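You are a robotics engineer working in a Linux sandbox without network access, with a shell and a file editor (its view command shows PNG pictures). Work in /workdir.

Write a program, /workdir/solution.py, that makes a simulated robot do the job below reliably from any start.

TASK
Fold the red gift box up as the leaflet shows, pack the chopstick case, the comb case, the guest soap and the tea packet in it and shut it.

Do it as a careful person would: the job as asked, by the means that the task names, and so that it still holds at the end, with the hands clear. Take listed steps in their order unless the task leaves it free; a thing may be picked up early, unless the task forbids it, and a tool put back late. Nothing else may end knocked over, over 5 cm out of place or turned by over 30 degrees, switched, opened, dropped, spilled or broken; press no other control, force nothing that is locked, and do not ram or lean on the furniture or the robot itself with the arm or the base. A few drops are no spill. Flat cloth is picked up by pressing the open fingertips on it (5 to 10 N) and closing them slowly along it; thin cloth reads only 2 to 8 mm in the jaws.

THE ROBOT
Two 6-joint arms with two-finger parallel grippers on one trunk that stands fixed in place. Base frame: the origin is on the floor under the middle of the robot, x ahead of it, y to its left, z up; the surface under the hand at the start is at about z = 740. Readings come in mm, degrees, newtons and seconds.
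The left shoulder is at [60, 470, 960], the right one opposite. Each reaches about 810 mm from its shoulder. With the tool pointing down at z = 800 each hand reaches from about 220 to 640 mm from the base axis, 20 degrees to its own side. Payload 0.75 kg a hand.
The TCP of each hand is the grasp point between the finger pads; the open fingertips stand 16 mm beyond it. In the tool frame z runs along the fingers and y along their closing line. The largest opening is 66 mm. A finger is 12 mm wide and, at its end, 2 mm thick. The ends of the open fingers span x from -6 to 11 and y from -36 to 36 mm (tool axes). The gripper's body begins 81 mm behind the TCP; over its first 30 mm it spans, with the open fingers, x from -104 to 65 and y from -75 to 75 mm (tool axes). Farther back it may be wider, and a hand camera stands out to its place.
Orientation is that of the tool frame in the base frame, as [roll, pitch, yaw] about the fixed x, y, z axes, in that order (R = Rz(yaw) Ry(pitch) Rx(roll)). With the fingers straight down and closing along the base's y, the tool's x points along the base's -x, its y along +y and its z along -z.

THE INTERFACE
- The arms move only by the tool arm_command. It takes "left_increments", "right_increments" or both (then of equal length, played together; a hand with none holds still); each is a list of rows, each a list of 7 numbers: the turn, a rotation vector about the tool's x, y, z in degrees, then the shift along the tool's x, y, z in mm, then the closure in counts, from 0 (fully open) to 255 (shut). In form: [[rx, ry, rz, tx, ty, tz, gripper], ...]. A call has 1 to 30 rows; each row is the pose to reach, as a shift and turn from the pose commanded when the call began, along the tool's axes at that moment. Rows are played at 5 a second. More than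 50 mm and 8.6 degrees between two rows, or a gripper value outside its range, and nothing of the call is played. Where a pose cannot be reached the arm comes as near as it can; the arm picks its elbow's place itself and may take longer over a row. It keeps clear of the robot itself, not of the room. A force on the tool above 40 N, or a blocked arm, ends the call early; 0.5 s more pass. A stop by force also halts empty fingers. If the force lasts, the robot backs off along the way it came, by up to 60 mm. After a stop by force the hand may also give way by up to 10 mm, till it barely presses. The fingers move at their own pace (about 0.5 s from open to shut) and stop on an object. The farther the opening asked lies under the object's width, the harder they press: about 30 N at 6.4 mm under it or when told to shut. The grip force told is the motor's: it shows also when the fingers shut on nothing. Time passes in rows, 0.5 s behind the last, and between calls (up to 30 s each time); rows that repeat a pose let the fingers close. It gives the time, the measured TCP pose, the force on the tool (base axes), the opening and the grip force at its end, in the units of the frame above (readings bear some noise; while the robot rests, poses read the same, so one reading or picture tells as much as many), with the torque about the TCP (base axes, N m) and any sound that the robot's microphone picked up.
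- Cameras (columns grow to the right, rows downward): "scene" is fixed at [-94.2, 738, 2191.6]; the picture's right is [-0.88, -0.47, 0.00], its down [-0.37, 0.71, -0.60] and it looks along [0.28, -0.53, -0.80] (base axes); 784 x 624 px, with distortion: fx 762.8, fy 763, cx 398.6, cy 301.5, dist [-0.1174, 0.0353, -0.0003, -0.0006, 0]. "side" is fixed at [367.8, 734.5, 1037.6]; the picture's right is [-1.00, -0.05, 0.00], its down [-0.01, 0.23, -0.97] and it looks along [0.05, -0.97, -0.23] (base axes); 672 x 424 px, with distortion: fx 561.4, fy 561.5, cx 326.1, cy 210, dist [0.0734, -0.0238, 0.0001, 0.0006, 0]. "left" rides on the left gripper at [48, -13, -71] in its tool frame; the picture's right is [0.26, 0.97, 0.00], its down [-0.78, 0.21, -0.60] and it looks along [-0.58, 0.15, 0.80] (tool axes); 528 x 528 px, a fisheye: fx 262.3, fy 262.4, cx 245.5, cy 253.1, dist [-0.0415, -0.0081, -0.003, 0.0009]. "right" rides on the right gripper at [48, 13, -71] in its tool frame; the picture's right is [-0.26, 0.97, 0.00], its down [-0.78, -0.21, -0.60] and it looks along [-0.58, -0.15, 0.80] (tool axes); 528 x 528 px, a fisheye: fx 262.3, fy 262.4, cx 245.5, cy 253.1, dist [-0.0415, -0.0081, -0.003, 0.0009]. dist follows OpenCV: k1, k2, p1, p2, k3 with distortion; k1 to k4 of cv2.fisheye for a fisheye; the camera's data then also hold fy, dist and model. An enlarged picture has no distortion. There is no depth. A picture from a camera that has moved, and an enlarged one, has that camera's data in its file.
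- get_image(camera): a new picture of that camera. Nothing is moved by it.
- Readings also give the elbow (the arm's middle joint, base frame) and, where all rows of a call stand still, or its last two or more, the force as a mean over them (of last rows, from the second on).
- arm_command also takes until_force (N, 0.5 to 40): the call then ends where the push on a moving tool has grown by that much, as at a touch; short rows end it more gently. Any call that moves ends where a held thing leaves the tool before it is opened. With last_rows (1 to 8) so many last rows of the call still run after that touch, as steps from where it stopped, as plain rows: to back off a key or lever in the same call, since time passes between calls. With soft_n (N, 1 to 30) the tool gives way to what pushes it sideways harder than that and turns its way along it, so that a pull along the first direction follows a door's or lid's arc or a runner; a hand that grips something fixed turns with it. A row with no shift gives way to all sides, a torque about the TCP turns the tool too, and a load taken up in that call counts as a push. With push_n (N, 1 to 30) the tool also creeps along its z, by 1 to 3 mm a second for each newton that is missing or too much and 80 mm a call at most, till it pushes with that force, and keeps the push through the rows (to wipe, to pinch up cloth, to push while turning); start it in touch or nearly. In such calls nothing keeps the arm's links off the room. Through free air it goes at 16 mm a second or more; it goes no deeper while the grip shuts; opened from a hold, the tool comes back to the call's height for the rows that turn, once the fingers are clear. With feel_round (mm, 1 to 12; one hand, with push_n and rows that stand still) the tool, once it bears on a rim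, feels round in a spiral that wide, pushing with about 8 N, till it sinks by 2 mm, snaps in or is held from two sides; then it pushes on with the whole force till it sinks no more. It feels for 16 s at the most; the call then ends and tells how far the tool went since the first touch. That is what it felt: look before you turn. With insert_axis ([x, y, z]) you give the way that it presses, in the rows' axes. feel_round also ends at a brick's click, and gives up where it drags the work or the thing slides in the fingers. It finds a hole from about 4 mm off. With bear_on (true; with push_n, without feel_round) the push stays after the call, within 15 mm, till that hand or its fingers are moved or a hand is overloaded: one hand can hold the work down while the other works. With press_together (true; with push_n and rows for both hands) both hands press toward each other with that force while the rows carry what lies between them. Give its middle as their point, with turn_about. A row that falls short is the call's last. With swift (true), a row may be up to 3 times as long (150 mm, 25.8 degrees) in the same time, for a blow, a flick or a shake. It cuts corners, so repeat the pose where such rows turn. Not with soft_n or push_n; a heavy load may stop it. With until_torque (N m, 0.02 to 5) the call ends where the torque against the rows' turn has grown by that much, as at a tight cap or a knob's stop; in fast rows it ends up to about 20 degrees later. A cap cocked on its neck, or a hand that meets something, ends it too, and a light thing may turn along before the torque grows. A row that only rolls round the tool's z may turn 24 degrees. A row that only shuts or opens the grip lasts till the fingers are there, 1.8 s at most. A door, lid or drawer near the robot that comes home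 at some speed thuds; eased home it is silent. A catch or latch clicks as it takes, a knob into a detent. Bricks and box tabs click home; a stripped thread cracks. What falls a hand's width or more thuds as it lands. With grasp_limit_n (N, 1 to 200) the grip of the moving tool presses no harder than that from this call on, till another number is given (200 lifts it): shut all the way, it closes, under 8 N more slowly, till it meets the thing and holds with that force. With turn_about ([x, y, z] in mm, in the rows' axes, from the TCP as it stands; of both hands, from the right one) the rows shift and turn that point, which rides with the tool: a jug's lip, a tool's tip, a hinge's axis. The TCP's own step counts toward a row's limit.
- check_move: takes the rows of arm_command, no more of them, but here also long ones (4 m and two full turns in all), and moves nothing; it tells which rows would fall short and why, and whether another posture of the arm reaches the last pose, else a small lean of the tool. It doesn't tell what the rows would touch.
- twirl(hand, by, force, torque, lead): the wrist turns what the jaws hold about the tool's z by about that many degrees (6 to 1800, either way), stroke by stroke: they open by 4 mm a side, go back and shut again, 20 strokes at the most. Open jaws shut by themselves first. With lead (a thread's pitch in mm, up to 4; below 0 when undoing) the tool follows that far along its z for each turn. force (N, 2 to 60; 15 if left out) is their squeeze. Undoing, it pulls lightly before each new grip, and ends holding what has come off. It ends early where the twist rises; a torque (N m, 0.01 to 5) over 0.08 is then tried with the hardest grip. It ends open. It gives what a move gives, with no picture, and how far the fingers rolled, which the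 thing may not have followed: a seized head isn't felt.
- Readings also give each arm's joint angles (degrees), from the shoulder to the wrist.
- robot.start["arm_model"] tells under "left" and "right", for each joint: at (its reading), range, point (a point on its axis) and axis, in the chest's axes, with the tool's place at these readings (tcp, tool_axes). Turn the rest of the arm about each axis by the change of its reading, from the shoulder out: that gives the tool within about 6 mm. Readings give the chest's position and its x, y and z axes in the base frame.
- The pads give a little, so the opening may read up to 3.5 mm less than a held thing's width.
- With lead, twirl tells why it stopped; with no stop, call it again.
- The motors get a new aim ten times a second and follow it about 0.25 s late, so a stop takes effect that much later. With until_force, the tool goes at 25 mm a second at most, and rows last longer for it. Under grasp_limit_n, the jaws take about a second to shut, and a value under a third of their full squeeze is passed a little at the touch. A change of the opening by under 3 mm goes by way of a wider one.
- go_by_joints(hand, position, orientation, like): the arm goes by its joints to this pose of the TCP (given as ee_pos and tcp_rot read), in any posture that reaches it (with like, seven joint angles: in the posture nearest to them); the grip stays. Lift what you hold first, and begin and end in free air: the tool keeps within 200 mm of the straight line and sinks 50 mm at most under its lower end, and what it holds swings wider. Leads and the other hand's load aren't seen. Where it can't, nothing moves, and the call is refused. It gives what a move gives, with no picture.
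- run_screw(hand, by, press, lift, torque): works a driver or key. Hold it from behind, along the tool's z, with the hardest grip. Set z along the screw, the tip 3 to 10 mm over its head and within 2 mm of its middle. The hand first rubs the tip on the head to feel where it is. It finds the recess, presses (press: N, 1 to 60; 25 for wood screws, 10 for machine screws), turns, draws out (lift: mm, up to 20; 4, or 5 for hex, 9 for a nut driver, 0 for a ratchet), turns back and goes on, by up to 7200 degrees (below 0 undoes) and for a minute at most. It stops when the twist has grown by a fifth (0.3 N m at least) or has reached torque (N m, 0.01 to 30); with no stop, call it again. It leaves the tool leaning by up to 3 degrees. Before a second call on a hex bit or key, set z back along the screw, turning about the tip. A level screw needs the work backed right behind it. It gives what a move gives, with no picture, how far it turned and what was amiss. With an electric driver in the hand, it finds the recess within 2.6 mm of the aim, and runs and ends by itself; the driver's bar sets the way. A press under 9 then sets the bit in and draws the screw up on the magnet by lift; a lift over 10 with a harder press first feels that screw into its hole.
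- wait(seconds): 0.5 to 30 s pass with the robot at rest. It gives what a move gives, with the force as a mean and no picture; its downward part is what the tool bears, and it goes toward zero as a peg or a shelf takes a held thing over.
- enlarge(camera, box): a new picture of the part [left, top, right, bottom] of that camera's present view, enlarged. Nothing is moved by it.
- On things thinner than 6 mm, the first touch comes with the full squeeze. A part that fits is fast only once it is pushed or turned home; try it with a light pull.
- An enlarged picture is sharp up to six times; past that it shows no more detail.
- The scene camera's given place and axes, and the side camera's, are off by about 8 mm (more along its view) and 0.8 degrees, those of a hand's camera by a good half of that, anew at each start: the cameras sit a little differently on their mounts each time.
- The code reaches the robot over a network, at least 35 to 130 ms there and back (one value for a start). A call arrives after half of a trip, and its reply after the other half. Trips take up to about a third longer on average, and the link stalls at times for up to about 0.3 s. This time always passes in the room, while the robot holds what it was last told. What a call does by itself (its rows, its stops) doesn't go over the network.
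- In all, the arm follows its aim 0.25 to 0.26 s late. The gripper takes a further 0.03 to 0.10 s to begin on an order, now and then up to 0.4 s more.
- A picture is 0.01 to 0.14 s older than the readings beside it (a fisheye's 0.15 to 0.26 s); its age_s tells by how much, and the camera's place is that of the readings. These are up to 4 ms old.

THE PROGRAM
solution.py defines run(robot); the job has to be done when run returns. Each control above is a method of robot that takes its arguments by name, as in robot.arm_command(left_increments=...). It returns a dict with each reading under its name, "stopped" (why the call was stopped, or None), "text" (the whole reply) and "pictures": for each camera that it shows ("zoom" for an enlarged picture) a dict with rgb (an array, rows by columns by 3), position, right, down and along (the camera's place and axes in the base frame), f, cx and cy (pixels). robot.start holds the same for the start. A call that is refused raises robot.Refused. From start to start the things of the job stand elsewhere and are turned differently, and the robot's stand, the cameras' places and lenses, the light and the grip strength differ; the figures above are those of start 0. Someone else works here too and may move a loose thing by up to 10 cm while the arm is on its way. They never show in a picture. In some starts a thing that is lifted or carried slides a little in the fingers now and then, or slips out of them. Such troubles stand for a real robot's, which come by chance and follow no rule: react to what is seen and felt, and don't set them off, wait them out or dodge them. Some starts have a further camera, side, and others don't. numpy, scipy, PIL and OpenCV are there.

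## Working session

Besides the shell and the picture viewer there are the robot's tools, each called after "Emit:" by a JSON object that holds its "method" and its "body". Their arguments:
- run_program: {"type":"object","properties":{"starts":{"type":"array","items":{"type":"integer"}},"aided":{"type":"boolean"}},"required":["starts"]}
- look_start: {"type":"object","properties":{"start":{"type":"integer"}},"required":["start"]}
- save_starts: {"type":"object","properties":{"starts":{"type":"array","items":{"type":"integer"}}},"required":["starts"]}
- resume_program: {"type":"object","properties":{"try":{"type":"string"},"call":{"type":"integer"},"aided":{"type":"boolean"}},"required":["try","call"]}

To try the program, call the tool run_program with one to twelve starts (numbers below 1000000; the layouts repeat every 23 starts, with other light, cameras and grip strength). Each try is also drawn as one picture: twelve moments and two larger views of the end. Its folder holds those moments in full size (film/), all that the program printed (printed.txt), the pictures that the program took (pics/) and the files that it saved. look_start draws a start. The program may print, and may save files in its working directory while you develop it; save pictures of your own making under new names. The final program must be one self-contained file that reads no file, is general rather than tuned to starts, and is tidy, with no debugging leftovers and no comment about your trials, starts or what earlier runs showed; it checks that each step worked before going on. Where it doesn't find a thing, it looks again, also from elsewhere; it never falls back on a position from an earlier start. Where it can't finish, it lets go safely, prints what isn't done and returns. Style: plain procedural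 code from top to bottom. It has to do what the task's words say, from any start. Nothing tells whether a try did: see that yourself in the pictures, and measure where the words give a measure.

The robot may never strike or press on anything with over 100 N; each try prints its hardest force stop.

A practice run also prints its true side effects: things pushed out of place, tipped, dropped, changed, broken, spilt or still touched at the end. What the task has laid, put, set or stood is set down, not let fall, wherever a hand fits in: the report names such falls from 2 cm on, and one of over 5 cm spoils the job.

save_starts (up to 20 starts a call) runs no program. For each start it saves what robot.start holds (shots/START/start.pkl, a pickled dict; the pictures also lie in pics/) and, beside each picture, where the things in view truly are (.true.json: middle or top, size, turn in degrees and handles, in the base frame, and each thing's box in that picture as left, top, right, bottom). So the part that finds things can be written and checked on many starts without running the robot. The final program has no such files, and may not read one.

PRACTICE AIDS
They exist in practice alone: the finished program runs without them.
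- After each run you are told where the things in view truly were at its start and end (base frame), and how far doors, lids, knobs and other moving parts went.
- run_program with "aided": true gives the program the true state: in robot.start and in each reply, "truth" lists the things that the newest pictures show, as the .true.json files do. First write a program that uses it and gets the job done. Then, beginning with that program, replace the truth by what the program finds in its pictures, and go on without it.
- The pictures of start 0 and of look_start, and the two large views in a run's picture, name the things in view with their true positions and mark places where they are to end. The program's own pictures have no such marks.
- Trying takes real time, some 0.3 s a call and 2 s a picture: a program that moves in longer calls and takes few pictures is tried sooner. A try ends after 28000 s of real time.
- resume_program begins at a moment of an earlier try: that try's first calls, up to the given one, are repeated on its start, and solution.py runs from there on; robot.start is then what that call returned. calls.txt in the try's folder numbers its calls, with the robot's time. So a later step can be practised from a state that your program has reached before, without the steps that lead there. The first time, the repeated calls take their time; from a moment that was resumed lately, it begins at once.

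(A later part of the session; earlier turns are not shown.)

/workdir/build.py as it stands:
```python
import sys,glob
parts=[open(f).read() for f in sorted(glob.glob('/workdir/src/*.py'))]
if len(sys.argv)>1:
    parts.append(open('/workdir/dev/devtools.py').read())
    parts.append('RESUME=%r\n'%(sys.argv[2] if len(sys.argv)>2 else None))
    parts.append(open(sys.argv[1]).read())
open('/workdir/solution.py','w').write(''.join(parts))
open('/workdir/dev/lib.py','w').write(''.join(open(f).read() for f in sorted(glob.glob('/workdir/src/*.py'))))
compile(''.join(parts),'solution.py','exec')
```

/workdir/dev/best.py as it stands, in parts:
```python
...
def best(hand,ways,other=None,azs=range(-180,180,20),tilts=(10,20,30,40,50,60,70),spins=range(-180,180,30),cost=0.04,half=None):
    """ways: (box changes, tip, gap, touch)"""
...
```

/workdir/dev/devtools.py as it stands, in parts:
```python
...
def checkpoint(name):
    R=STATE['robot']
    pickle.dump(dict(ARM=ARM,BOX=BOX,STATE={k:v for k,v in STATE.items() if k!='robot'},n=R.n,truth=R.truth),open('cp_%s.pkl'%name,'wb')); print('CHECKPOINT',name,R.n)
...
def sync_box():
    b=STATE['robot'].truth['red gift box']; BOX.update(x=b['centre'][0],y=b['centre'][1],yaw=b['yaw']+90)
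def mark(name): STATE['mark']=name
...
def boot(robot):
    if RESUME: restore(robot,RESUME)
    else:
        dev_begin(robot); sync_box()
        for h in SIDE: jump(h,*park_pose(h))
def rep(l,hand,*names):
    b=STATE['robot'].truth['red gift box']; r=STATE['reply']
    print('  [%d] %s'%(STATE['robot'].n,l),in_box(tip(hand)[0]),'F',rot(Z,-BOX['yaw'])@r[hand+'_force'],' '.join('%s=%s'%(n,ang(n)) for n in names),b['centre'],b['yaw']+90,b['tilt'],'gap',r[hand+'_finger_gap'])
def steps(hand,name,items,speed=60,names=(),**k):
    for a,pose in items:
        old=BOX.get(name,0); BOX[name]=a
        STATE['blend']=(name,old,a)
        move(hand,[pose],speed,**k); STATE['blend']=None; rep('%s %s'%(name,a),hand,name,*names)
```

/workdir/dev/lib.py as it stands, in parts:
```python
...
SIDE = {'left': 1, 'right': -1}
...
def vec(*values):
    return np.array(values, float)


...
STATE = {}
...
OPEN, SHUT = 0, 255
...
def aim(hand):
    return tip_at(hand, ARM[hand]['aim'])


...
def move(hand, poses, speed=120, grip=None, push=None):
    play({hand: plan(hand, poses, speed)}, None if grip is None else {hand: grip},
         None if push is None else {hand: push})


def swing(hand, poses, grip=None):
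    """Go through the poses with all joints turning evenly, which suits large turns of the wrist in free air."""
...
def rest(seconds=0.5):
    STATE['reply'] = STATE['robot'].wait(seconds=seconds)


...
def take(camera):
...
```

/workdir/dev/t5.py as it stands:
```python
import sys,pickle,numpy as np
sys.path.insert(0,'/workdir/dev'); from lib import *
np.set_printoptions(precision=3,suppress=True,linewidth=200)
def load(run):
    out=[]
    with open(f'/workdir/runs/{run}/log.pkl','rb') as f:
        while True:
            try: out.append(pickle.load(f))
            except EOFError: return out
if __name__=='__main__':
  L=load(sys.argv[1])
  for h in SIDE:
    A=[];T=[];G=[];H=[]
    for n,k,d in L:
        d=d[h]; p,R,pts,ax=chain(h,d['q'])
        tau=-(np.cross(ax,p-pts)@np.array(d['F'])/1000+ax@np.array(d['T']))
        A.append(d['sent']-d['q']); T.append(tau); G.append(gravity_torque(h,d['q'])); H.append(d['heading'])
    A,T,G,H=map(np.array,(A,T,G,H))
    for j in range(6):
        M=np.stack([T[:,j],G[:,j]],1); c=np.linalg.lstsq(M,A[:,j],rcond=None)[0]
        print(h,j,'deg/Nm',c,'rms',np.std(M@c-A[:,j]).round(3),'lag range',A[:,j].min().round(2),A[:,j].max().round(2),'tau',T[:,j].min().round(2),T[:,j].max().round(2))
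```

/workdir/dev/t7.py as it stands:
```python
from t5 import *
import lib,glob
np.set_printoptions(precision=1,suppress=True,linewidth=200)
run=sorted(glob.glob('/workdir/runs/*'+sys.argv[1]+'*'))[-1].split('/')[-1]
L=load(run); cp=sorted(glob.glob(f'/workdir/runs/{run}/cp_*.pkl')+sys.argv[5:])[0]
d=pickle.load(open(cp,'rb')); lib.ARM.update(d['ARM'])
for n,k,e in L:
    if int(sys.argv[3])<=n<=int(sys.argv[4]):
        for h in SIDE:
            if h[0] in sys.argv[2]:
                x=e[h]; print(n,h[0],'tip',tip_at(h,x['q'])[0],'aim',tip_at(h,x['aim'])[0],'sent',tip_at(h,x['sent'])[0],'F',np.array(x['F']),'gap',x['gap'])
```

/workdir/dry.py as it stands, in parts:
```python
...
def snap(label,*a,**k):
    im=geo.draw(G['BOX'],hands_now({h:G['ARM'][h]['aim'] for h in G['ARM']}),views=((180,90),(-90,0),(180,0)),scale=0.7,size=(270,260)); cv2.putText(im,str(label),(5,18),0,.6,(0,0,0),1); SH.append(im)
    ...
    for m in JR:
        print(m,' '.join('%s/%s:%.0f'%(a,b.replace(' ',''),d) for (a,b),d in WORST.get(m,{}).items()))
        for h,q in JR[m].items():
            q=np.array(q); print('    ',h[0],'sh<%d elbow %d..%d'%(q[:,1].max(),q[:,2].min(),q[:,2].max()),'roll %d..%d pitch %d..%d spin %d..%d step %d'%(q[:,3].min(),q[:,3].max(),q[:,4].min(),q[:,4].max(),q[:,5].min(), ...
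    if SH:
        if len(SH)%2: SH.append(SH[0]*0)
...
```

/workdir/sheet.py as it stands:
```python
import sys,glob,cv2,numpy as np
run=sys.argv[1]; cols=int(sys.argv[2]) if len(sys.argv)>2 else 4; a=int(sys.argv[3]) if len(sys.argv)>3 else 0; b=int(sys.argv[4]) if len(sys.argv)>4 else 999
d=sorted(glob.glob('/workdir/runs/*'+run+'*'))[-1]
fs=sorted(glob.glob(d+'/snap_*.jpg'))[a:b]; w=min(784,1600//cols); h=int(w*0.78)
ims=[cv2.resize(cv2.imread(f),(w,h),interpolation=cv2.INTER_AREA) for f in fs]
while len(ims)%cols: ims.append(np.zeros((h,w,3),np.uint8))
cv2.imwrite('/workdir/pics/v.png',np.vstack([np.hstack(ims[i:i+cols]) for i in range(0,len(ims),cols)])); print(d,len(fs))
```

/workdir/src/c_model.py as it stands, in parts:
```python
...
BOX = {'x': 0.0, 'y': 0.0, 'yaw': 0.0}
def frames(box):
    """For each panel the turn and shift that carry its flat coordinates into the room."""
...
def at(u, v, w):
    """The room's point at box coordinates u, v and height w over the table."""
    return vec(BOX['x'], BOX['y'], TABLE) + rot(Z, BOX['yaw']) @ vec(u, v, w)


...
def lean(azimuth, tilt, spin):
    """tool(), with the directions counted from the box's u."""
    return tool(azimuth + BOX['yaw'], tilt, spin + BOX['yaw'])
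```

```bash
cd /workdir; cat >> src/c_model.py <<'EOF'


def on_panel(name, u, v, w, angle=None):
    """The room's point at a panel's flat coordinates, with its crease at that angle."""
    R, t = frames(BOX if angle is None else dict(BOX, **{name: angle}))[name]
    return R @ vec(u, v, w) + t
EOF
cat > dev/x6.py <<'EOF'
def fold_ear(hand,wall,ways,hold=10):
    s=SIDE[hand]; e=1 if wall=='back' else -1; n='%s %s ear'%(hand,wall); mark(n)
    P=lambda a,off,r=32,h=38:on_panel(n,e*(56+h),s*(98.5+r),-off,a)
    R0=lean(*ways[0][2])
    swing(hand,[(P(0,14)-70*R0[:,2],R0)],grip=SHUT); take(hand)
    move(hand,[(P(0,14),R0)],80); rep('at',hand,n,wall)
    steps(hand,n,[(a,(P(a,off),lean(*o))) for a,off,o in ways[1:]],50,names=(wall,))
    take('scene'); rep('hold',hand,n,wall); rest(hold); rep('held',hand,n,wall); snap(n)
    steps(hand,n,[(a,(P(a,8),None)) for a in (135,110,85,65)],80,names=(wall,))
    BOX[n]=80
    p,R=aim(hand); move(hand,[(p-60*R[:,2],R)]); take('scene'); rep('out',hand,n,wall)
def run(robot):
    boot(robot); hand='right'; H=lean(88,40,-90)
    if 'DRY' in globals():
        BOX.update({'x':379,'y':-97,'yaw':0,'right top':38,'right inner':39,'back':84,'front':85}); move('left',[(at(0,158,2),H)]); swing('right',[(at(-46,-30,110),lean(180,16,90))])
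    sync_box(); BOX.update(back=84,front=85)
    mark('go'); swing(hand,[(at(-40,-170,130),lean(-90,20,60)),(at(30,-215,130),lean(-70,40,0))],grip=SHUT)
    fold_ear(hand,'back',[(0,12,(-60,48,0)),(20,6,(-80,43,0))]+[(a,off,(-100,38,0)) for a,off in ((45,6),(80,6),(110,6),(135,5),(160,5))],15)
    fold_ear(hand,'front',[(0,12,(-80,36,60))]+[(a,off,(-80,36,60)) for a,off in ((20,6),(45,6),(80,6),(110,6),(135,5),(160,5))],15)
    snap('end'); checkpoint('G')
EOF
python3 build.py dev/x6.py && python3 dry.py 9 f
```

```text
dry ok, time 77
 Lfp/table:-2 Lfm/table:-0 Lfp/leftouter:-1 Lfp/lefttop:-3 Lfp/leftinner:-2 Lfm/leftouter:2 Lfm/lefttop:-1 Lfm/leftinner:-2
     l sh<41 elbow 100..134 roll -71..-1 pitch 24..71 spin -17..112 step 12
     r sh<19 elbow 103..128 roll -17..-1 pitch 49..74 spin -20..16 step 4
go 
     r sh<21 elbow 106..125 roll -10..40 pitch 46..70 spin -51..-16 step 7
right back ear Rfp/rightbackear:-2 Rfp/rightwing:-0 Rfp/rightinner:0 Rfm/rightbackear:-0 Rfm/rightinner:-1 Rrail/rightwing:-0 Rfm/rightwing:-2 Rfp/lid:0 Rfm/back:4 Rfm/lid:4 Rstrut/rightwing:0 Rfp/back:0
     r sh<47 elbow 78..122 roll 41..72 pitch 31..83 spin -41..-9 step 7
right front ear Rfm/rightfrontear:-4 Rfp/rightfrontear:-1 Rfm/rightinner:-3 Rfp/front:2
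     r sh<25 elbow 119..133 roll 51..67 pitch 37..48 spin -94..-41 step 7
```

```bash
cd /workdir; python3 - <<'EOF'
import re
s=open('dev/devtools.py').read()
s=s.replace("""        STATE['blend']=(name,old,a)
""","""        STATE['blend']=(name,old,a); mark('%s %s'%(name,a) if a>=old else '%s back %s'%(name,a))
""")
open('dev/devtools.py','w').write(s)
s=open('dry.py').read()
s=s.replace("""        print(m,' '.join('%s/%s:%.0f'%(a,b.replace(' ',''),d) for (a,b),d in WORST.get(m,{}).items()))
        for h,q in JR[m].items():
            q=np.array(q); print('    ',h[0],'sh<%d elbow %d..%d'%(q[:,1].max(),q[:,2].min(),q[:,2].max()),'roll %d..%d pitch %d..%d spin %d..%d step %d'%(q[:,3].min(),q[:,3].max(),q[:,4].min(),q[:,4].max(),q[:,5].min(),q[:,5].max(),q[:,6].max()))
""","""        print(m,' '.join('%s/%s:%.0f'%(a,b.replace(' ',''),d) for (a,b),d in WORST.get(m,{}).items()),end='')
        for h,q in JR[m].items():
            q=np.array(q); w=[t for t,c in (('SH %d'%q[:,1].max(),q[:,1].max()>60),('ELBOW %d'%q[:,2].min(),q[:,2].min()<40),('PITCH %d'%q[:,4].min(),q[:,4].min()<27),('PITCH %d'%q[:,4].max(),q[:,4].max()>118),('SPIN %d'%np.abs(q[:,5]).max(),np.abs(q[:,5]).max()>160),('ROLL %d'%np.abs(q[:,3]).max(),np.abs(q[:,3]).max()>150),('STEP %d'%q[:,6].max(),q[:,6].max()>13)) if c]
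            if w: print('  !!',h,*w,end='')
        print()
""")
open('dry.py','w').write(s)
EOF
python3 build.py dev/x6.py && python3 dry.py 9 f
```

```text
dry ok, time 77
 Lfp/table:-2 Lfm/table:-0 Lfp/leftouter:-1 Lfp/lefttop:-3 Lfp/leftinner:-2 Lfm/leftouter:2 Lfm/lefttop:-1 Lfm/leftinner:-2  !! left PITCH 24
go 
right back ear 
right back ear 20 Rfp/rightbackear:-1 Rfp/rightwing:0 Rfp/rightinner:0 Rfm/rightbackear:0 Rfm/rightinner:-1 Rrail/rightwing:2
right back ear 45 Rfp/rightbackear:-2 Rfm/rightbackear:0 Rfm/rightinner:1 Rrail/rightwing:-0 Rfp/rightwing:5
right back ear 80 Rfp/rightbackear:1 Rfm/rightbackear:3
right back ear 110 Rfp/rightbackear:3 Rfm/rightbackear:4
right back ear 135 Rfp/rightbackear:0 Rfm/rightbackear:1
right back ear 160 Rfp/rightbackear:-1 Rfm/rightbackear:-0 Rfm/rightwing:-2 Rfp/lid:2 Rfp/rightwing:-0 Rfm/back:4 Rfm/lid:4 Rstrut/rightwing:0
right back ear back 135 Rfp/back:0 Rfp/lid:0 Rfp/rightbackear:1 Rfp/rightwing:0 Rfm/rightbackear:2 Rfm/rightwing:5
right back ear back 110 Rfp/rightbackear:5
right back ear back 85 
right back ear back 65 Rfp/rightbackear:4
right front ear Rfm/rightfrontear:0
right front ear 20 Rfp/rightfrontear:-1 Rfm/rightfrontear:-4 Rfm/rightinner:-3
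right front ear 45 Rfp/rightfrontear:-1 Rfm/rightfrontear:-3 Rfm/rightinner:-1
right front ear 80 Rfp/rightfrontear:0 Rfm/rightfrontear:0 Rfm/rightinner:5
right front ear 110 Rfp/rightfrontear:1 Rfm/rightfrontear:2
right front ear 135 Rfp/rightfrontear:2 Rfm/rightfrontear:3
right front ear 160 Rfp/rightfrontear:-1 Rfm/rightfrontear:3 Rfp/front:2
right front ear back 135 Rfp/rightfrontear:4
right front ear back 110 Rfp/rightfrontear:4 Rfm/rightfrontear:5
right front ear back 85 Rfp/rightfrontear:3 Rfm/rightfrontear:3
right front ear back 65 Rfp/rightfrontear:3 Rfm/rightfrontear:3 Rfm/rightinner:4
```

View /workdir/pics/g.png

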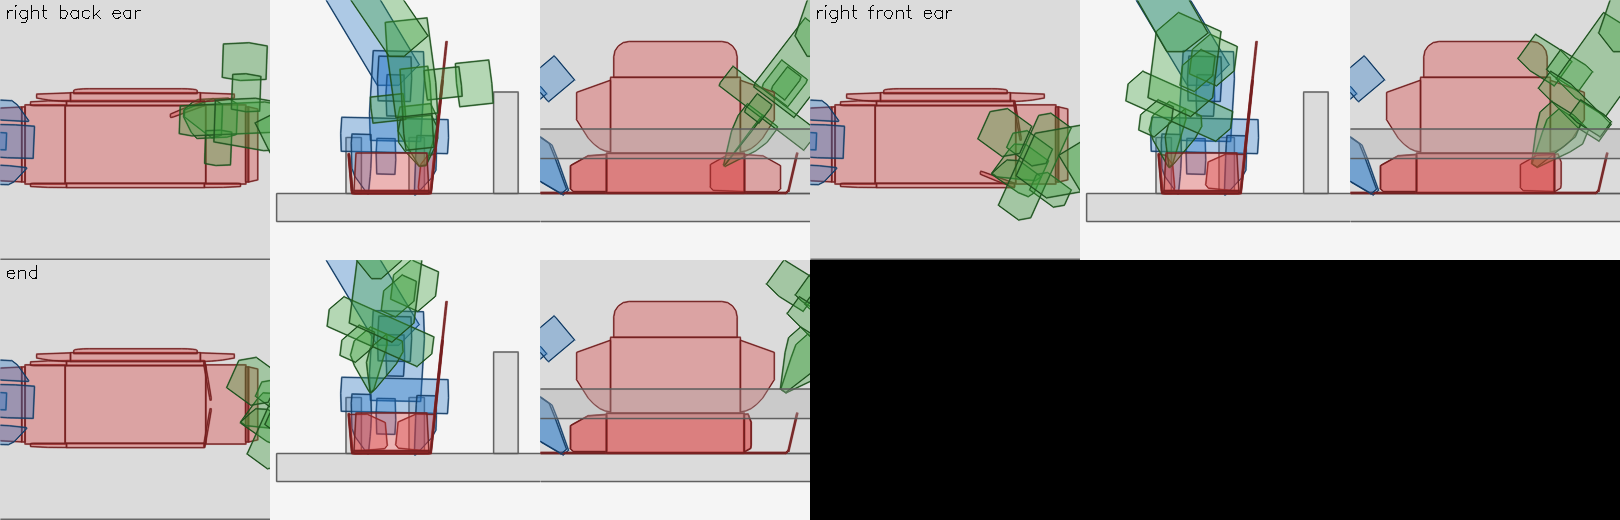

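```bash
cd /workdir; sed -i 's/(160,5)/(152,5)/g; s/(0,12,(-80,36,60))\]+\[(a,off,(-80,36,60))/(0,12,(-95,30,60))]+[(a,off,(-85,30,60))/' dev/x6.py; python3 build.py dev/x6.py && python3 dry.py 9 f | grep -i front; python3 build.py dev/x6.py /workdir/runs/041_start9/cp_F.pkl
```

```text
right front ear Rfm/rightfrontear:2  !! right PITCH 25
right front ear 20 Rfp/rightfrontear:-1 Rfm/rightfrontear:-4 Rfm/rightinner:2
right front ear 45 Rfp/rightfrontear:-1 Rfm/rightfrontear:-3 Rfm/rightinner:4
right front ear 80 Rfp/rightfrontear:0 Rfm/rightfrontear:0
right front ear 110 Rfp/rightfrontear:1 Rfm/rightfrontear:0
right front ear 135 Rfp/rightfrontear:2 Rfm/rightfrontear:3
right front ear 152 Rfp/front:4 Rfp/rightfrontear:-0 Rfm/rightfrontear:4
right front ear back 135 
right front ear back 110 Rfp/rightfrontear:4 Rfm/rightfrontear:0
right front ear back 85 Rfp/rightfrontear:3 Rfm/rightfrontear:3 Rfm/rightinner:0
right front ear back 65 Rfp/rightfrontear:3 Rfm/rightfrontear:3
```

Emit:
{"method": "resume_program", "body": {"try": "041_start9", "call": 190, "aided": true}}

```text
start 9: the program crashed; ended at 368 s after 22 calls; force stops 1, the hardest at 40 N; side effects: gift box right front ear is still touched; gift box left roll is still touched; gift box left inner is still touched; picture: runs/042_start9/film.png
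truly, at the start (base frame, mm): red gift box middle [362.0, -110.0, 741.0], turned -92.0 degrees; chopstick case middle [322.0, 215.0, 748.0], turned -45.0 degrees; red gift box inside top [366.0, -110.0, 742.0], turned -92.0 degrees; comb case middle [309.0, -510.0, 748.0], turned -144.0 degrees; guest soap middle [538.0, 106.0, 749.0], turned 88.0 degrees; tea packet middle [552.0, -375.0, 749.0], turned 98.0 degrees; red gift box right inner wall middle [357.0, -300.0, 741.0], turned to 0.0 degrees (shut 90.0, open 0.0); red gift box right wall top middle [358.0, -270.0, 741.0], turned to 0.0 degrees (shut 90.0, open 0.0); red gift box left front ear middle [283.0, 15.0, 741.0], turned to -0.0 degrees (shut 90.0, open 0.0); red gift box right outer wall middle [359.0, -239.0, 741.0], turned to 0.0 degrees (shut 90.0, open 0.0); red gift box left outer wall middle [366.0, 20.0, 741.0], turned to 0.0 degrees (shut 90.0, open 0.0); red gift box left wall top middle [367.0, 51.0, 741.0], turned to 0.0 degrees (shut 90.0, open 0.0); red gift box right back ear middle [442.0, -235.0, 741.0], turned to 0.0 degrees (shut 90.0, open 0.0); red gift box left inner wall middle [367.0, 81.0, 741.0], turned to 0.0 degrees (shut 90.0, open 0.0); red gift box right front ear middle [276.0, -230.0, 741.0], turned to -0.0 degrees (shut 90.0, open 0.0); red gift box front wall middle [278.0, -107.0, 741.0], turned to 0.0 degrees (shut 90.0, open 0.0)
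truly, at the end (base frame, mm): red gift box middle [373.0, -96.0, 741.0], turned -92.0 degrees; chopstick case middle [322.0, 215.0, 748.0], turned -45.0 degrees; red gift box inside top [377.0, -96.0, 742.0], turned -92.0 degrees; comb case middle [309.0, -510.0, 748.0], turned -144.0 degrees; guest soap middle [538.0, 106.0, 749.0], turned 88.0 degrees; tea packet middle [552.0, -375.0, 749.0], turned 98.0 degrees; red gift box left wall top middle [380.0, 64.0, 741.0], turned to -0.2 degrees (shut 90.0, open 0.0); red gift box left inner wall middle [381.0, 94.0, 741.0], turned to 0.2 degrees (shut 90.0, open 0.0); red gift box right front ear middle [309.0, -217.0, 768.0], turned to -0.3 degrees (shut 90.0, open 0.0); red gift box left outer wall middle [378.0, 33.0, 741.0], turned to -0.0 degrees (shut 90.0, open 0.0); red gift box right inner wall middle [366.0, -263.0, 773.0], turned to 38.7 degrees (shut 90.0, open 0.0); red gift box left front ear middle [319.0, 29.0, 768.0], turned to -0.8 degrees (shut 90.0, open 0.0); red gift box left back ear middle [447.0, 24.0, 765.0], turned to -0.9 degrees (shut 90.0, open 0.0); red gift box right wall top middle [367.0, -256.0, 744.0], turned to 37.5 degrees (shut 90.0, open 0.0); red gift box right outer wall middle [368.0, -225.0, 742.0], turned to 1.8 degrees (shut 90.0, open 0.0); red gift box right back ear middle [416.0, -198.0, 776.0], turned to 85.0 degrees (shut 90.0, open 0.0)
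truly, parts that move: red gift box right inner wall turns from 90 (shut) to 0 (open) degrees: 0 at the start, 0 to 39.9 on the way, 38.7 at the end; red gift box right wall top turns from 90 (shut) to 0 (open) degrees: 0 at the start, 0 to 38.6 on the way, 37.5 at the end; red gift box left front ear turns from 90 (shut) to 0 (open) degrees: -0 at the start, -6.4 to 0.7 on the way, -0.8 at the end; red gift box right outer wall turns from 90 (shut) to 0 (open) degrees: 0 at the start, 0 to 1.9 on the way, 1.8 at the end; red gift box left outer wall turns from 90 (shut) to 0 (open) degrees: 0 at the start, -0.2 to 2 on the way, -0 at the end; red gift box left wall top turns from 90 (shut) to 0 (open) degrees: 0 at the start, -0.8 to 1.7 on the way, -0.2 at the end; red gift box right back ear turns from 90 (shut) to 0 (open) degrees: 0 at the start, -1.1 to 143.4 on the way, 85 at the end; red gift box left inner wall turns from 90 (shut) to 0 (open) degrees: 0 at the start, 0 to 1.2 on the way, 0.2 at the end
1.9] F [-6.6 -4.3  2.8] right back ear=140.6 back=57.6 [373.0, -96.0, 741.0] -2.0 0 gap 0.0
  [202] held [ 41.4 -72.2  41.7] F [-3.2 -1.4  1.2] right back ear=143.4 back=57.7 [373.0, -96.0, 741.0] -2.0 0 gap 0.0
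[203 358s] right back ear | ([373.0, -96.0, 741.0], -2.0, 0) back=58 front=85? Rbackear=143 Rinner=39 Router=2 Rtop=38? Rwing=51
  [204] right back ear 135 [ 32.4 -81.2  40.4] F [ 7.1  3.8 -5.4] right back ear=126.2 back=57.7 [373.0, -96.0, 741.0] -2.0 0 gap 0.0
  [205] right back ear 110 [ 28.9 -95.4  42.8] F [ 7.1  3.6 -6.5] right back ear=101.8 back=57.7 [373.0, -96.0, 741.0] -2.0 0 gap 0.0
  [206] right back ear 85 [  29.5 -110.7   41.2] F [ 7.   2.3 -6.4] right back ear=85.6 back=57.7 [373.0, -96.0, 741.0] -2.0 0 gap 0.0
  [207] right back ear 65 [  35.3 -121.2   41.7] F [-6.5 -2.6  2.4] right back ear=85.1 back=57.7 [373.0, -96.0, 741.0] -2.0 0 gap 0.0
  [209] out [  27.4 -155.1   85.8] F [ 6.6  2.8 -5.6] right back ear=85.1 back=57.7 [373.0, -96.0, 741.0] -2.0 0 gap 0.0
STOPPED 212 stopped in row 5 (right hand): the force on the tool passed its limit at 40 N (the readings are from after the stop); the commanded pose is now the measured one
Traceback (most recent call last):
  File "solution.py", line 678, in run
    fold_ear(hand,'front',[(0,12,(-95,30,60))]+[(a,off,(-85,30,60)) for a,off in ((20,6),(45,6),(80,6),(110,6),(135,5),(152,5))],15)
    ~~~~~~~~^^^^^^^^^^^^^^^^^^^^^^^^^^^^^^^^^^^^^^^^^^^^^^^^^^^^^^^^^^^^^^^^^^^^^^^^^^^^^^^^^^^^^^^^^^^^^^^^^^^^^^^^^^^^^^^^^^^^^^^^
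  File "solution.py", line 665, in fold_ear
    move(hand,[(P(0,14),R0)],80); rep('at',hand,n,wall)
    ~~~~^^^^^^^^^^^^^^^^^^^^^^^^
  File "solution.py", line 225, in move
    play({hand: plan(hand, poses, speed)}, None if grip is None else {hand: grip},
    ~~~~^^^^^^^^^^^^^^^^^^^^^^^^^^^^^^^^^^^^^^^^^^^^^^^^^^^^^^^^^^^^^^^^^^^^^^^^^^
  File "solution.py", line 221, in play
    raise Failed('the arm was stopped: %s' % (STATE['reply']['stopped'] or 'out of reach'))
<run_path>.Failed: the arm was stopped: stopped in row 5 (right hand): the force on the tool passed its limit at 40 N (the readings are from after the stop); the commanded pose is now the measured one
```

```bash
cd /workdir; cat runs/042_start9/printed.txt | head -30; python3 sheet.py 042 2; ls runs/042_start9/pics; cd dev; python3 t7.py 042 r 209 212
```

```text
  [194] at [  74.  -127.7   38.4] F [-0.4  0.5  2.5] right back ear=-1.0 back=83.5 [379.0, -97.0, 741.0] 0.0 0 gap 0.0
  [195] right back ear 20 [  56.2 -132.2   38.2] F [10.4  2.  -5.4] right back ear=6.5 back=83.5 [377.0, -98.0, 741.0] -1.0 0 gap 0.0
  [196] right back ear 45 [  54.4 -137.8   44.9] F [10.5 -4.4  0. ] right back ear=1.2 back=83.5 [371.0, -98.0, 743.0] -3.0 1 gap 0.0
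  [197] right back ear 80 [  53.7 -136.1   49.1] F [  9.7 -11.2   1.1] right back ear=1.2 back=83.5 [370.0, -98.0, 745.0] -3.0 2 gap 0.0
  [198] right back ear 110 [  37.3 -102.8   47. ] F [-3.9 -6.   6.8] right back ear=90.6 back=83.5 [373.0, -96.0, 741.0] -2.0 0 gap 0.0
  [199] right back ear 135 [ 35.1 -82.3  42.6] F [-6.4 -6.2  2.9] right back ear=136.0 back=83.5 [373.0, -96.0, 742.0] -2.0 1 gap 0.0
  [200] right back ear 152 [ 41.7 -75.4  41.9] F [-6.6 -4.3  2.8] right back ear=142.6 back=59.1 [373.0, -96.0, 743.0] -2.0 1 gap 0.0
  [201] hold [ 41.7 -75.4  41.9] F [-6.6 -4.3  2.8] right back ear=140.6 back=57.6 [373.0, -96.0, 741.0] -2.0 0 gap 0.0
  [202] held [ 41.4 -72.2  41.7] F [-3.2 -1.4  1.2] right back ear=143.4 back=57.7 [373.0, -96.0, 741.0] -2.0 0 gap 0.0
[203 358s] right back ear | ([373.0, -96.0, 741.0], -2.0, 0) back=58 front=85? Rbackear=143 Rinner=39 Router=2 Rtop=38? Rwing=51
  [204] right back ear 135 [ 32.4 -81.2  40.4] F [ 7.1  3.8 -5.4] right back ear=126.2 back=57.7 [373.0, -96.0, 741.0] -2.0 0 gap 0.0
  [205] right back ear 110 [ 28.9 -95.4  42.8] F [ 7.1  3.6 -6.5] right back ear=101.8 back=57.7 [373.0, -96.0, 741.0] -2.0 0 gap 0.0
  [206] right back ear 85 [  29.5 -110.7   41.2] F [ 7.   2.3 -6.4] right back ear=85.6 back=57.7 [373.0, -96.0, 741.0] -2.0 0 gap 0.0
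  [207] right back ear 65 [  35.3 -121.2   41.7] F [-6.5 -2.6  2.4] right back ear=85.1 back=57.7 [373.0, -96.0, 741.0] -2.0 0 gap 0.0
  [209] out [  27.4 -155.1   85.8] F [ 6.6  2.8 -5.6] right back ear=85.1 back=57.7 [373.0, -96.0, 741.0] -2.0 0 gap 0.0
STOPPED 212 stopped in row 5 (right hand): the force on the tool passed its limit at 40 N (the readings are from after the stop); the commanded pose is now the measured one
Traceback (most recent call last):
  File "solution.py", line 678, in run
    fold_ear(hand,'front',[(0,12,(-95,30,60))]+[(a,off,(-85,30,60)) for a,off in ((20,6),(45,6),(80,6),(110,6),(135,5),(152,5))],15)
    ~~~~~~~~^^^^^^^^^^^^^^^^^^^^^^^^^^^^^^^^^^^^^^^^^^^^^^^^^^^^^^^^^^^^^^^^^^^^^^^^^^^^^^^^^^^^^^^^^^^^^^^^^^^^^^^^^^^^^^^^^^^^^^^^
  File "solution.py", line 665, in fold_ear
    move(hand,[(P(0,14),R0)],80); rep('at',hand,n,wall)
    ~~~~^^^^^^^^^^^^^^^^^^^^^^^^
  File "solution.py", line 225, in move
    play({hand: plan(hand, poses, speed)}, None if grip is None else {hand: grip},
    ~~~~^^^^^^^^^^^^^^^^^^^^^^^^^^^^^^^^^^^^^^^^^^^^^^^^^^^^^^^^^^^^^^^^^^^^^^^^^^
/workdir/runs/042_start9 1
233_zoom.json
233_zoom.png
236_right.json
236_right.png
245_scene.json
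245_scene.png
247_zoom.json
247_zoom.png
254_scene.json
254_scene.png
256_right.json
256_right.pngTraceback (most recent call last):
  File "/workdir/dev/t7.py", line 5, in <module>
    L=load(run); cp=sorted(glob.glob(f'/workdir/runs/{run}/cp_*.pkl')+sys.argv[5:])[0]
                    ~~~~~~~~~~~~~~~~~~~~~~~~~~~~~~~~~~~~~~~~~~~~~~~~~~~~~~~~~~~~~~~^^^
IndexError: list index out of range
```

View /workdir/runs/042_start9/film.png

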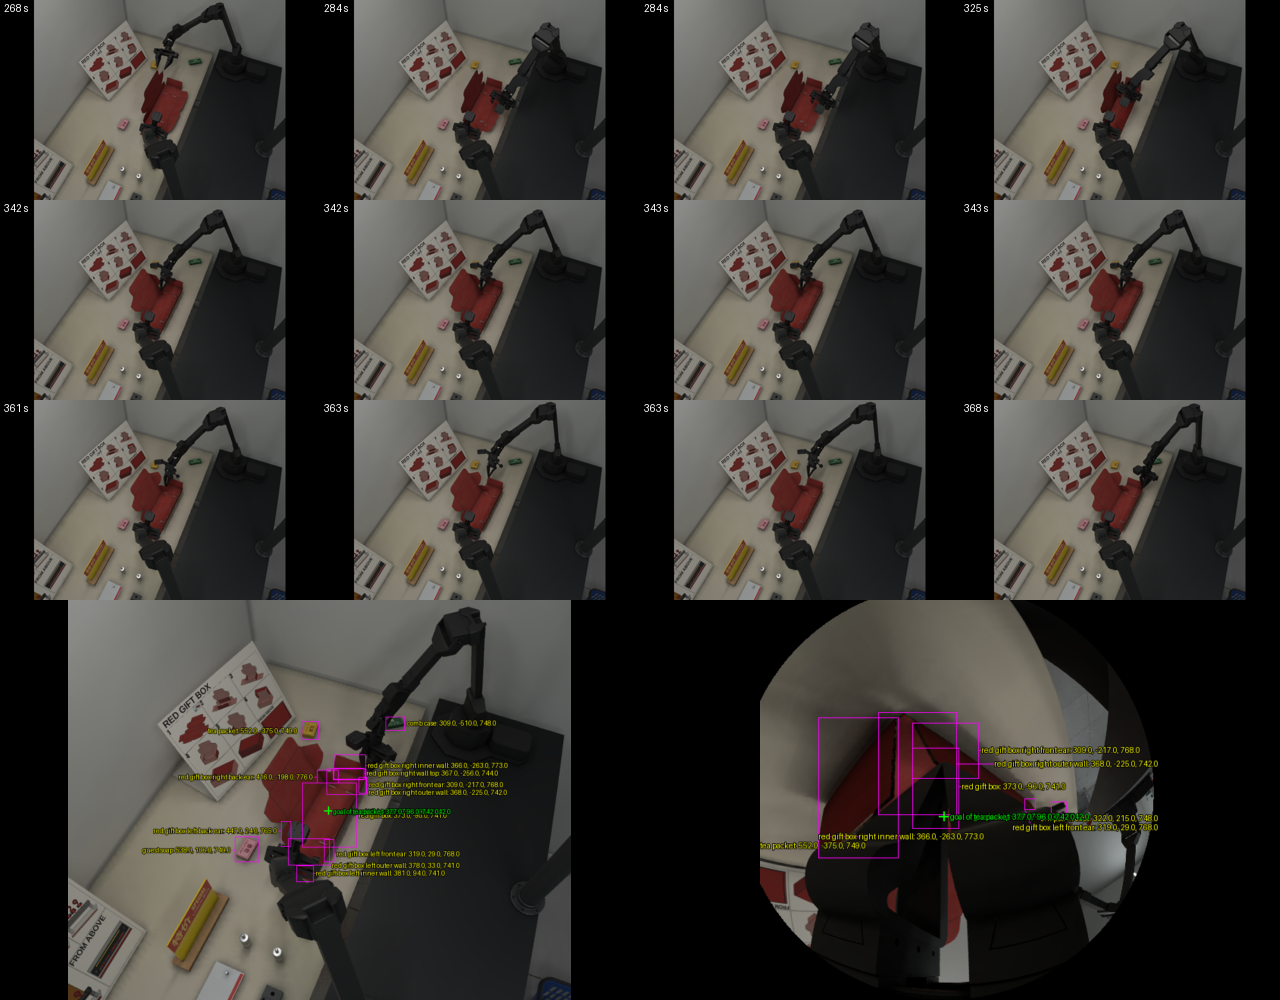

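```bash
cd /workdir; cat dev/t7.py; cd dev; python3 t7.py 042_start9 r 191 212 /workdir/runs/041_start9/cp_F.pkl; cd ..; python3 - <<'EOF'
import cv2,numpy as np
a=cv2.imread('runs/042_start9/snap_0203.jpg'); b=cv2.imread('runs/042_start9/pics/236_right.png'); c=cv2.imread('runs/042_start9/pics/256_right.png')
g=lambda im:(255*(im/255.)**0.6).astype(np.uint8)
h=a.shape[0]
cv2.imwrite('pics/v.png',np.hstack([a]+[cv2.resize(g(x),(h,h)) for x in (b,c)]))
EOF
```

```text
from t5 import *
import lib,glob
np.set_printoptions(precision=1,suppress=True,linewidth=200)
run=sorted(glob.glob('/workdir/runs/*'+sys.argv[1]+'*'))[-1].split('/')[-1]
L=load(run); cp=sorted(glob.glob(f'/workdir/runs/{run}/cp_*.pkl')+sys.argv[5:])[0]
d=pickle.load(open(cp,'rb')); lib.ARM.update(d['ARM'])
for n,k,e in L:
    if int(sys.argv[3])<=n<=int(sys.argv[4]):
        for h in SIDE:
            if h[0] in sys.argv[2]:
                x=e[h]; print(n,h[0],'tip',tip_at(h,x['q'])[0],'aim',tip_at(h,x['aim'])[0],'sent',tip_at(h,x['sent'])[0],'F',np.array(x['F']),'gap',x['gap'])
191 r tip [ 408.  -312.6  869.9] aim [ 409. -312.  870.] sent [ 413.5 -310.9  875.6] F [-7.8 -0.2  1. ] gap 0.0
192 r tip [ 478.4 -273.6  824.5] aim [ 478.9 -272.6  823.9] sent [ 483.5 -270.5  832.4] F [-10.4  -1.8   2.6] gap 0.0
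194 r tip [ 453.  -224.7  778.4] aim [ 452.9 -227.5  777.1] sent [ 455.6 -225.5  783.4] F [-0.4  0.5  2.5] gap 0.0
195 r tip [ 435.2 -229.2  778.2] aim [ 433.7 -227.6  779.1] sent [ 439.2 -225.2  792.1] F [10.4  2.  -5.4] gap 0.0
196 r tip [ 433.4 -234.8  784.9] aim [ 420.7 -222.4  780.5] sent [ 425.6 -220.   792.4] F [10.5 -4.4  0. ] gap 0.0
197 r tip [ 432.7 -233.1  789.1] aim [ 408.7 -207.   781.7] sent [ 413.4 -204.4  793.6] F [  9.7 -11.2   1.1] gap 0.0
198 r tip [ 416.3 -199.8  787. ] aim [ 407.  -190.2  781.9] sent [ 412.  -187.3  787.9] F [-3.9 -6.   6.8] gap 0.0
199 r tip [ 414.1 -179.3  782.6] aim [ 413.  -176.4  781.3] sent [ 417.4 -174.   787.1] F [-6.4 -6.2  2.9] gap 0.0
200 r tip [ 420.7 -172.4  781.9] aim [ 419.6 -169.6  780.6] sent [ 423.8 -167.   786.8] F [-6.6 -4.3  2.8] gap 0.0
202 r tip [ 420.4 -169.2  781.7] aim [ 419.6 -169.6  780.6] sent [ 423.8 -167.   786.8] F [-3.2 -1.4  1.2] gap 0.0
204 r tip [ 411.4 -178.2  780.4] aim [ 410.8 -178.5  781.5] sent [ 416.1 -176.2  794.2] F [ 7.1  3.8 -5.4] gap 0.0
205 r tip [ 407.9 -192.4  782.8] aim [ 406.3 -192.1  782. ] sent [ 411.3 -189.8  794.2] F [ 7.1  3.6 -6.5] gap 0.0
206 r tip [ 408.5 -207.7  781.2] aim [ 408.  -206.3  781.8] sent [ 412.2 -204.8  793.1] F [ 7.   2.3 -6.4] gap 0.0
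207 r tip [ 414.3 -218.2  781.7] aim [ 413.5 -216.3  781.2] sent [ 418.1 -214.9  786.3] F [-6.5 -2.6  2.4] gap 0.0
208 r tip [ 406.4 -252.1  825.8] aim [ 407.1 -252.7  828.5] sent [ 410.4 -252.2  838.5] F [ 6.6  2.8 -5.6] gap 0.0
210 r tip [ 304.5 -262.4  836.8] aim [ 302.7 -262.4  838. ] sent [ 305.3 -261.3  844.5] F [ 7.1  1.9 -3.3] gap 0.0
212 r tip [ 305.1 -237.5  784.1] aim [ 305.7 -227.5  777.4] sent [ 309.7 -224.7  780.5] F [-1.2 -1.3 -0.6] gap 0.0
```

View /workdir/pics/v.png

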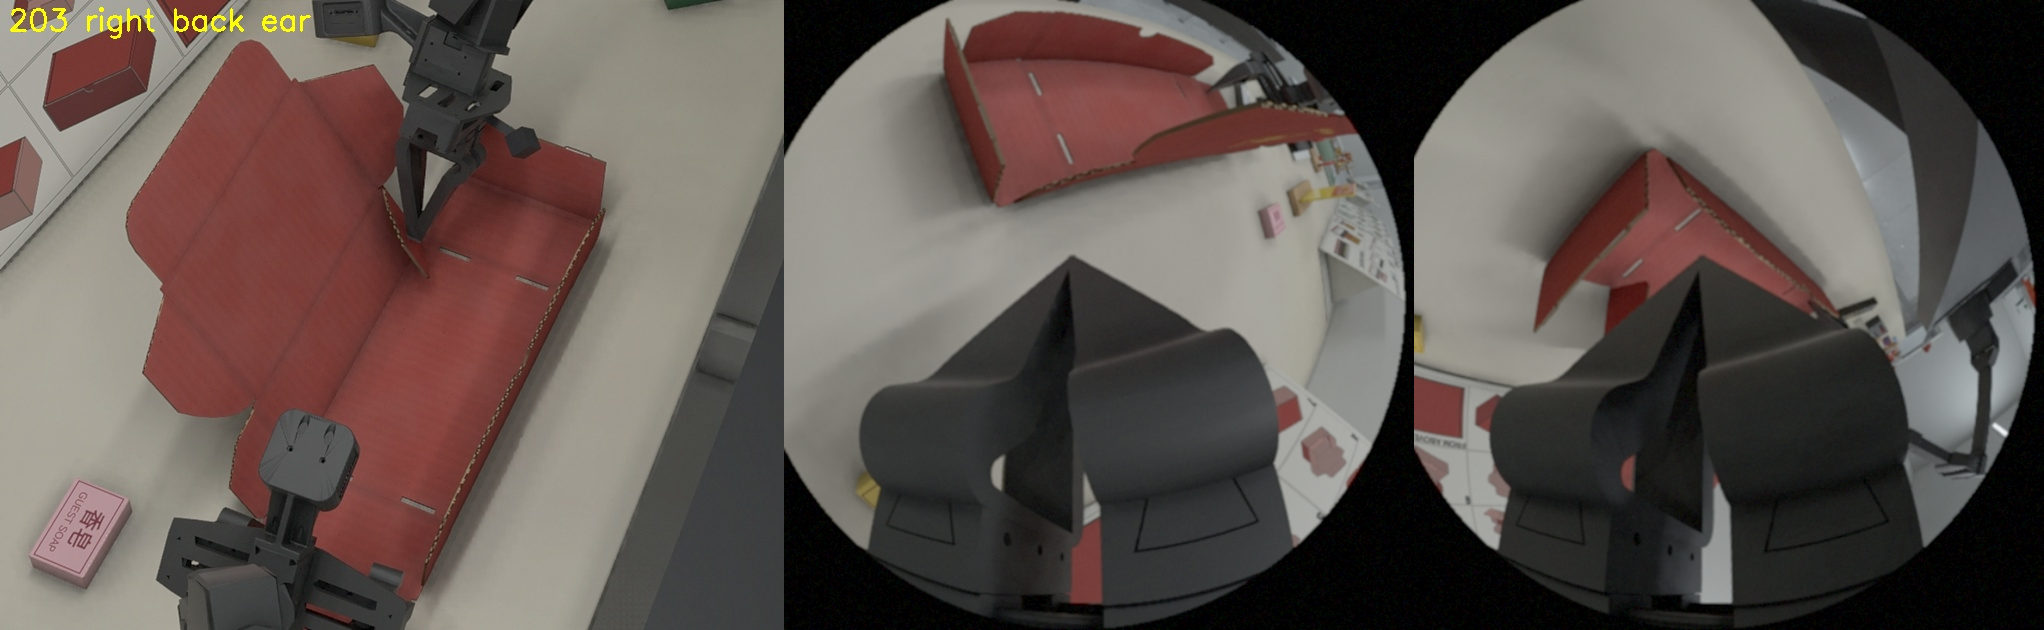

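```bash
cd /workdir; ls runs/042_start9/film; tail -25 runs/042_start9/calls.txt | cut -c1-120; python3 - <<'EOF'
import cv2,numpy as np,glob
fs=sorted(glob.glob('runs/042_start9/film/*.png'))
ims=[cv2.imread(f) for f in fs]; print([i.shape for i in ims][:2],len(fs))
g=lambda im:(255*(im/255.)**0.6).astype(np.uint8)
c=[cv2.resize(g(i[130:430,270:520]),None,fx=1.6,fy=1.6,interpolation=cv2.INTER_CUBIC) for i in ims[4:12]]
cv2.imwrite('pics/v.png',np.vstack([np.hstack(c[:4]),np.hstack(c[4:8])]))
EOF
```

```text
00_268s.png
01_284s.png
02_284s.png
03_325s.png
04_342s.png
05_342s.png
06_343s.png
07_343s.png
08_361s.png
09_363s.png
10_363s.png
11_368s.png
188 327.8 s arm_command
189 329.0 s arm_command
190 329.1 s enlarge
191 333.0 s arm_command
192 334.4 s arm_command
193 334.4 s get_image
194 336.1 s arm_command
195 337.5 s arm_command
196 338.7 s arm_command
197 339.7 s arm_command
198 340.7 s arm_command
199 341.7 s arm_command
200 342.5 s arm_command
201 342.6 s get_image
202 358.2 s wait
203 358.3 s enlarge
204 359.2 s arm_command
205 360.0 s arm_command
206 360.8 s arm_command
207 361.6 s arm_command
208 362.8 s arm_command
209 362.9 s get_image
210 365.9 s arm_command
211 366.0 s get_image
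212 367.8 s arm_command
[(400, 640, 3), (400, 640, 3)] 12
```

View /workdir/pics/v.png

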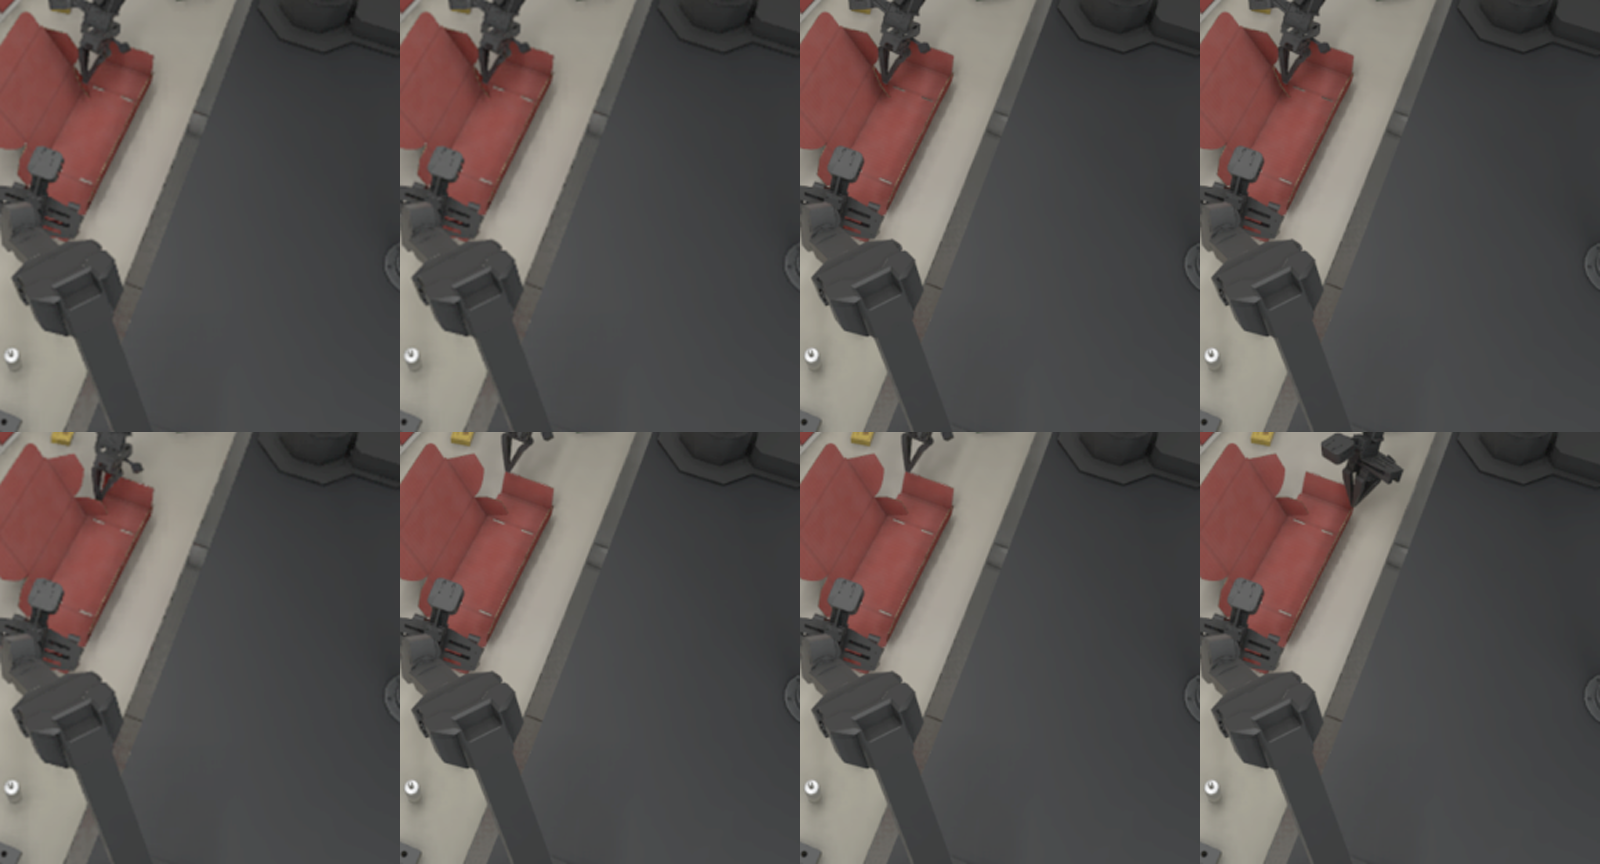

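```bash
cd /workdir
sed -i '/^def on_panel/,$d' dev/best.py; cat > dev/b4.py <<'EOF'
from best import *
BOX.update({'x':378,'y':-92,'yaw':0,'right top':38,'right inner':39,'front':85,'back':84})
hand='left'; other={'right':(at(-15,-50,2),lean(0,0,180),40)}
s=SIDE[hand]
for wall,e in (('back',1),('front',-1)):
    n='%s %s ear'%(hand,wall); P=lambda a,r,h,off:on_panel(n,e*(56+h),s*(98.5+r),-off,a)
    W=[({n:a,'normal':P(a,0,0,1)-P(a,0,0,0)},P(a,r,h,off),0,(n,)) for a,r,h,off in ((0,38,25,14),(40,38,22,8),(80,38,16,6),(110,38,14,6),(135,38,14,6),(152,38,14,6))]
    print(n); best(hand,W,other,tilts=(8,18,28,38,48),azs=range(-180,180,20))
    BOX[n]=85
EOF
cd dev; time python3 b4.py
```

```text
left back ear
{'left back ear': 0} [ 73. 136.  24.] (60, 38, 0) 18 {'shoulder': 19, 'Lrail/left wing': 18} [-34.  58.  58. -42.  67. -16.]
{'left back ear': 40} [ 40. 133.  25.] (100, 38, 0) 17 {'pitch': 17, 'Lrail/left wing': 17} [-41.  41.  95. -61.  26.  11.]
{'left back ear': 80} [ 21. 111.  20.] (100, 38, 0) 14 {'pitch': 14} [-45.  41.  94. -62.  24.   9.]
{'left back ear': 110} [20. 91. 19.] (100, 48, 0) 16 {'pitch': 16, 'Lrail/left inner': 18} [-45.  44.  96. -96.  25.  41.]
{'left back ear': 135} [27. 76. 18.] (100, 48, 0) 9 {'pitch': 15, 'Lrail/left inner': 17, 'Ldummy/left wing': 9} [-46.  46.  92. -91.  25.  36.]
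{'left back ear': 152} [34. 68. 17.] (100, 48, 0) 13 {'pitch': 15, 'Lrail/left wing': 19, 'Lrail/left inner': 17, 'Lwrist/left wing': 16, 'Ldummy/left wing': 13, 'Lstrut/left wing': 13} [-46.  48.  89. -87.  25.  31.]
left front ear
{'left front ear': 0} [-72. 136.  24.] (140, 18, -90) 18 {'flank': 18} [-63.  33. 100.  14.  30.  16.]
{'left front ear': 40} [-40. 133.  24.] (120, 18, -90) 20 {} [-57.  36.  96.  -2.  30.  35.]
{'left front ear': 80} [-21. 111.  20.] (120, 18, -90) 20 {} [-56.  40.  88.  -2.  34.  35.]
{'left front ear': 110} [-20.  91.  18.] (120, 18, -90) 20 {} [-58.  43.  82.  -1.  37.  33.]
{'left front ear': 135} [-26.  76.  17.] (100, 18, -90) 17 {'Ldummy/Rwrist': 17} [-57.  46.  77. -11.  41.  41.]
{'left front ear': 152} [-34.  68.  17.] (80, 28, -90) 15 {'Lrail/lid': 16, 'Lrail/left wing': 15} [-53.  46.  80. -33.  39.  61.]
real	0m18.072s
user	0m31.079s
sys	0m0.324s
```

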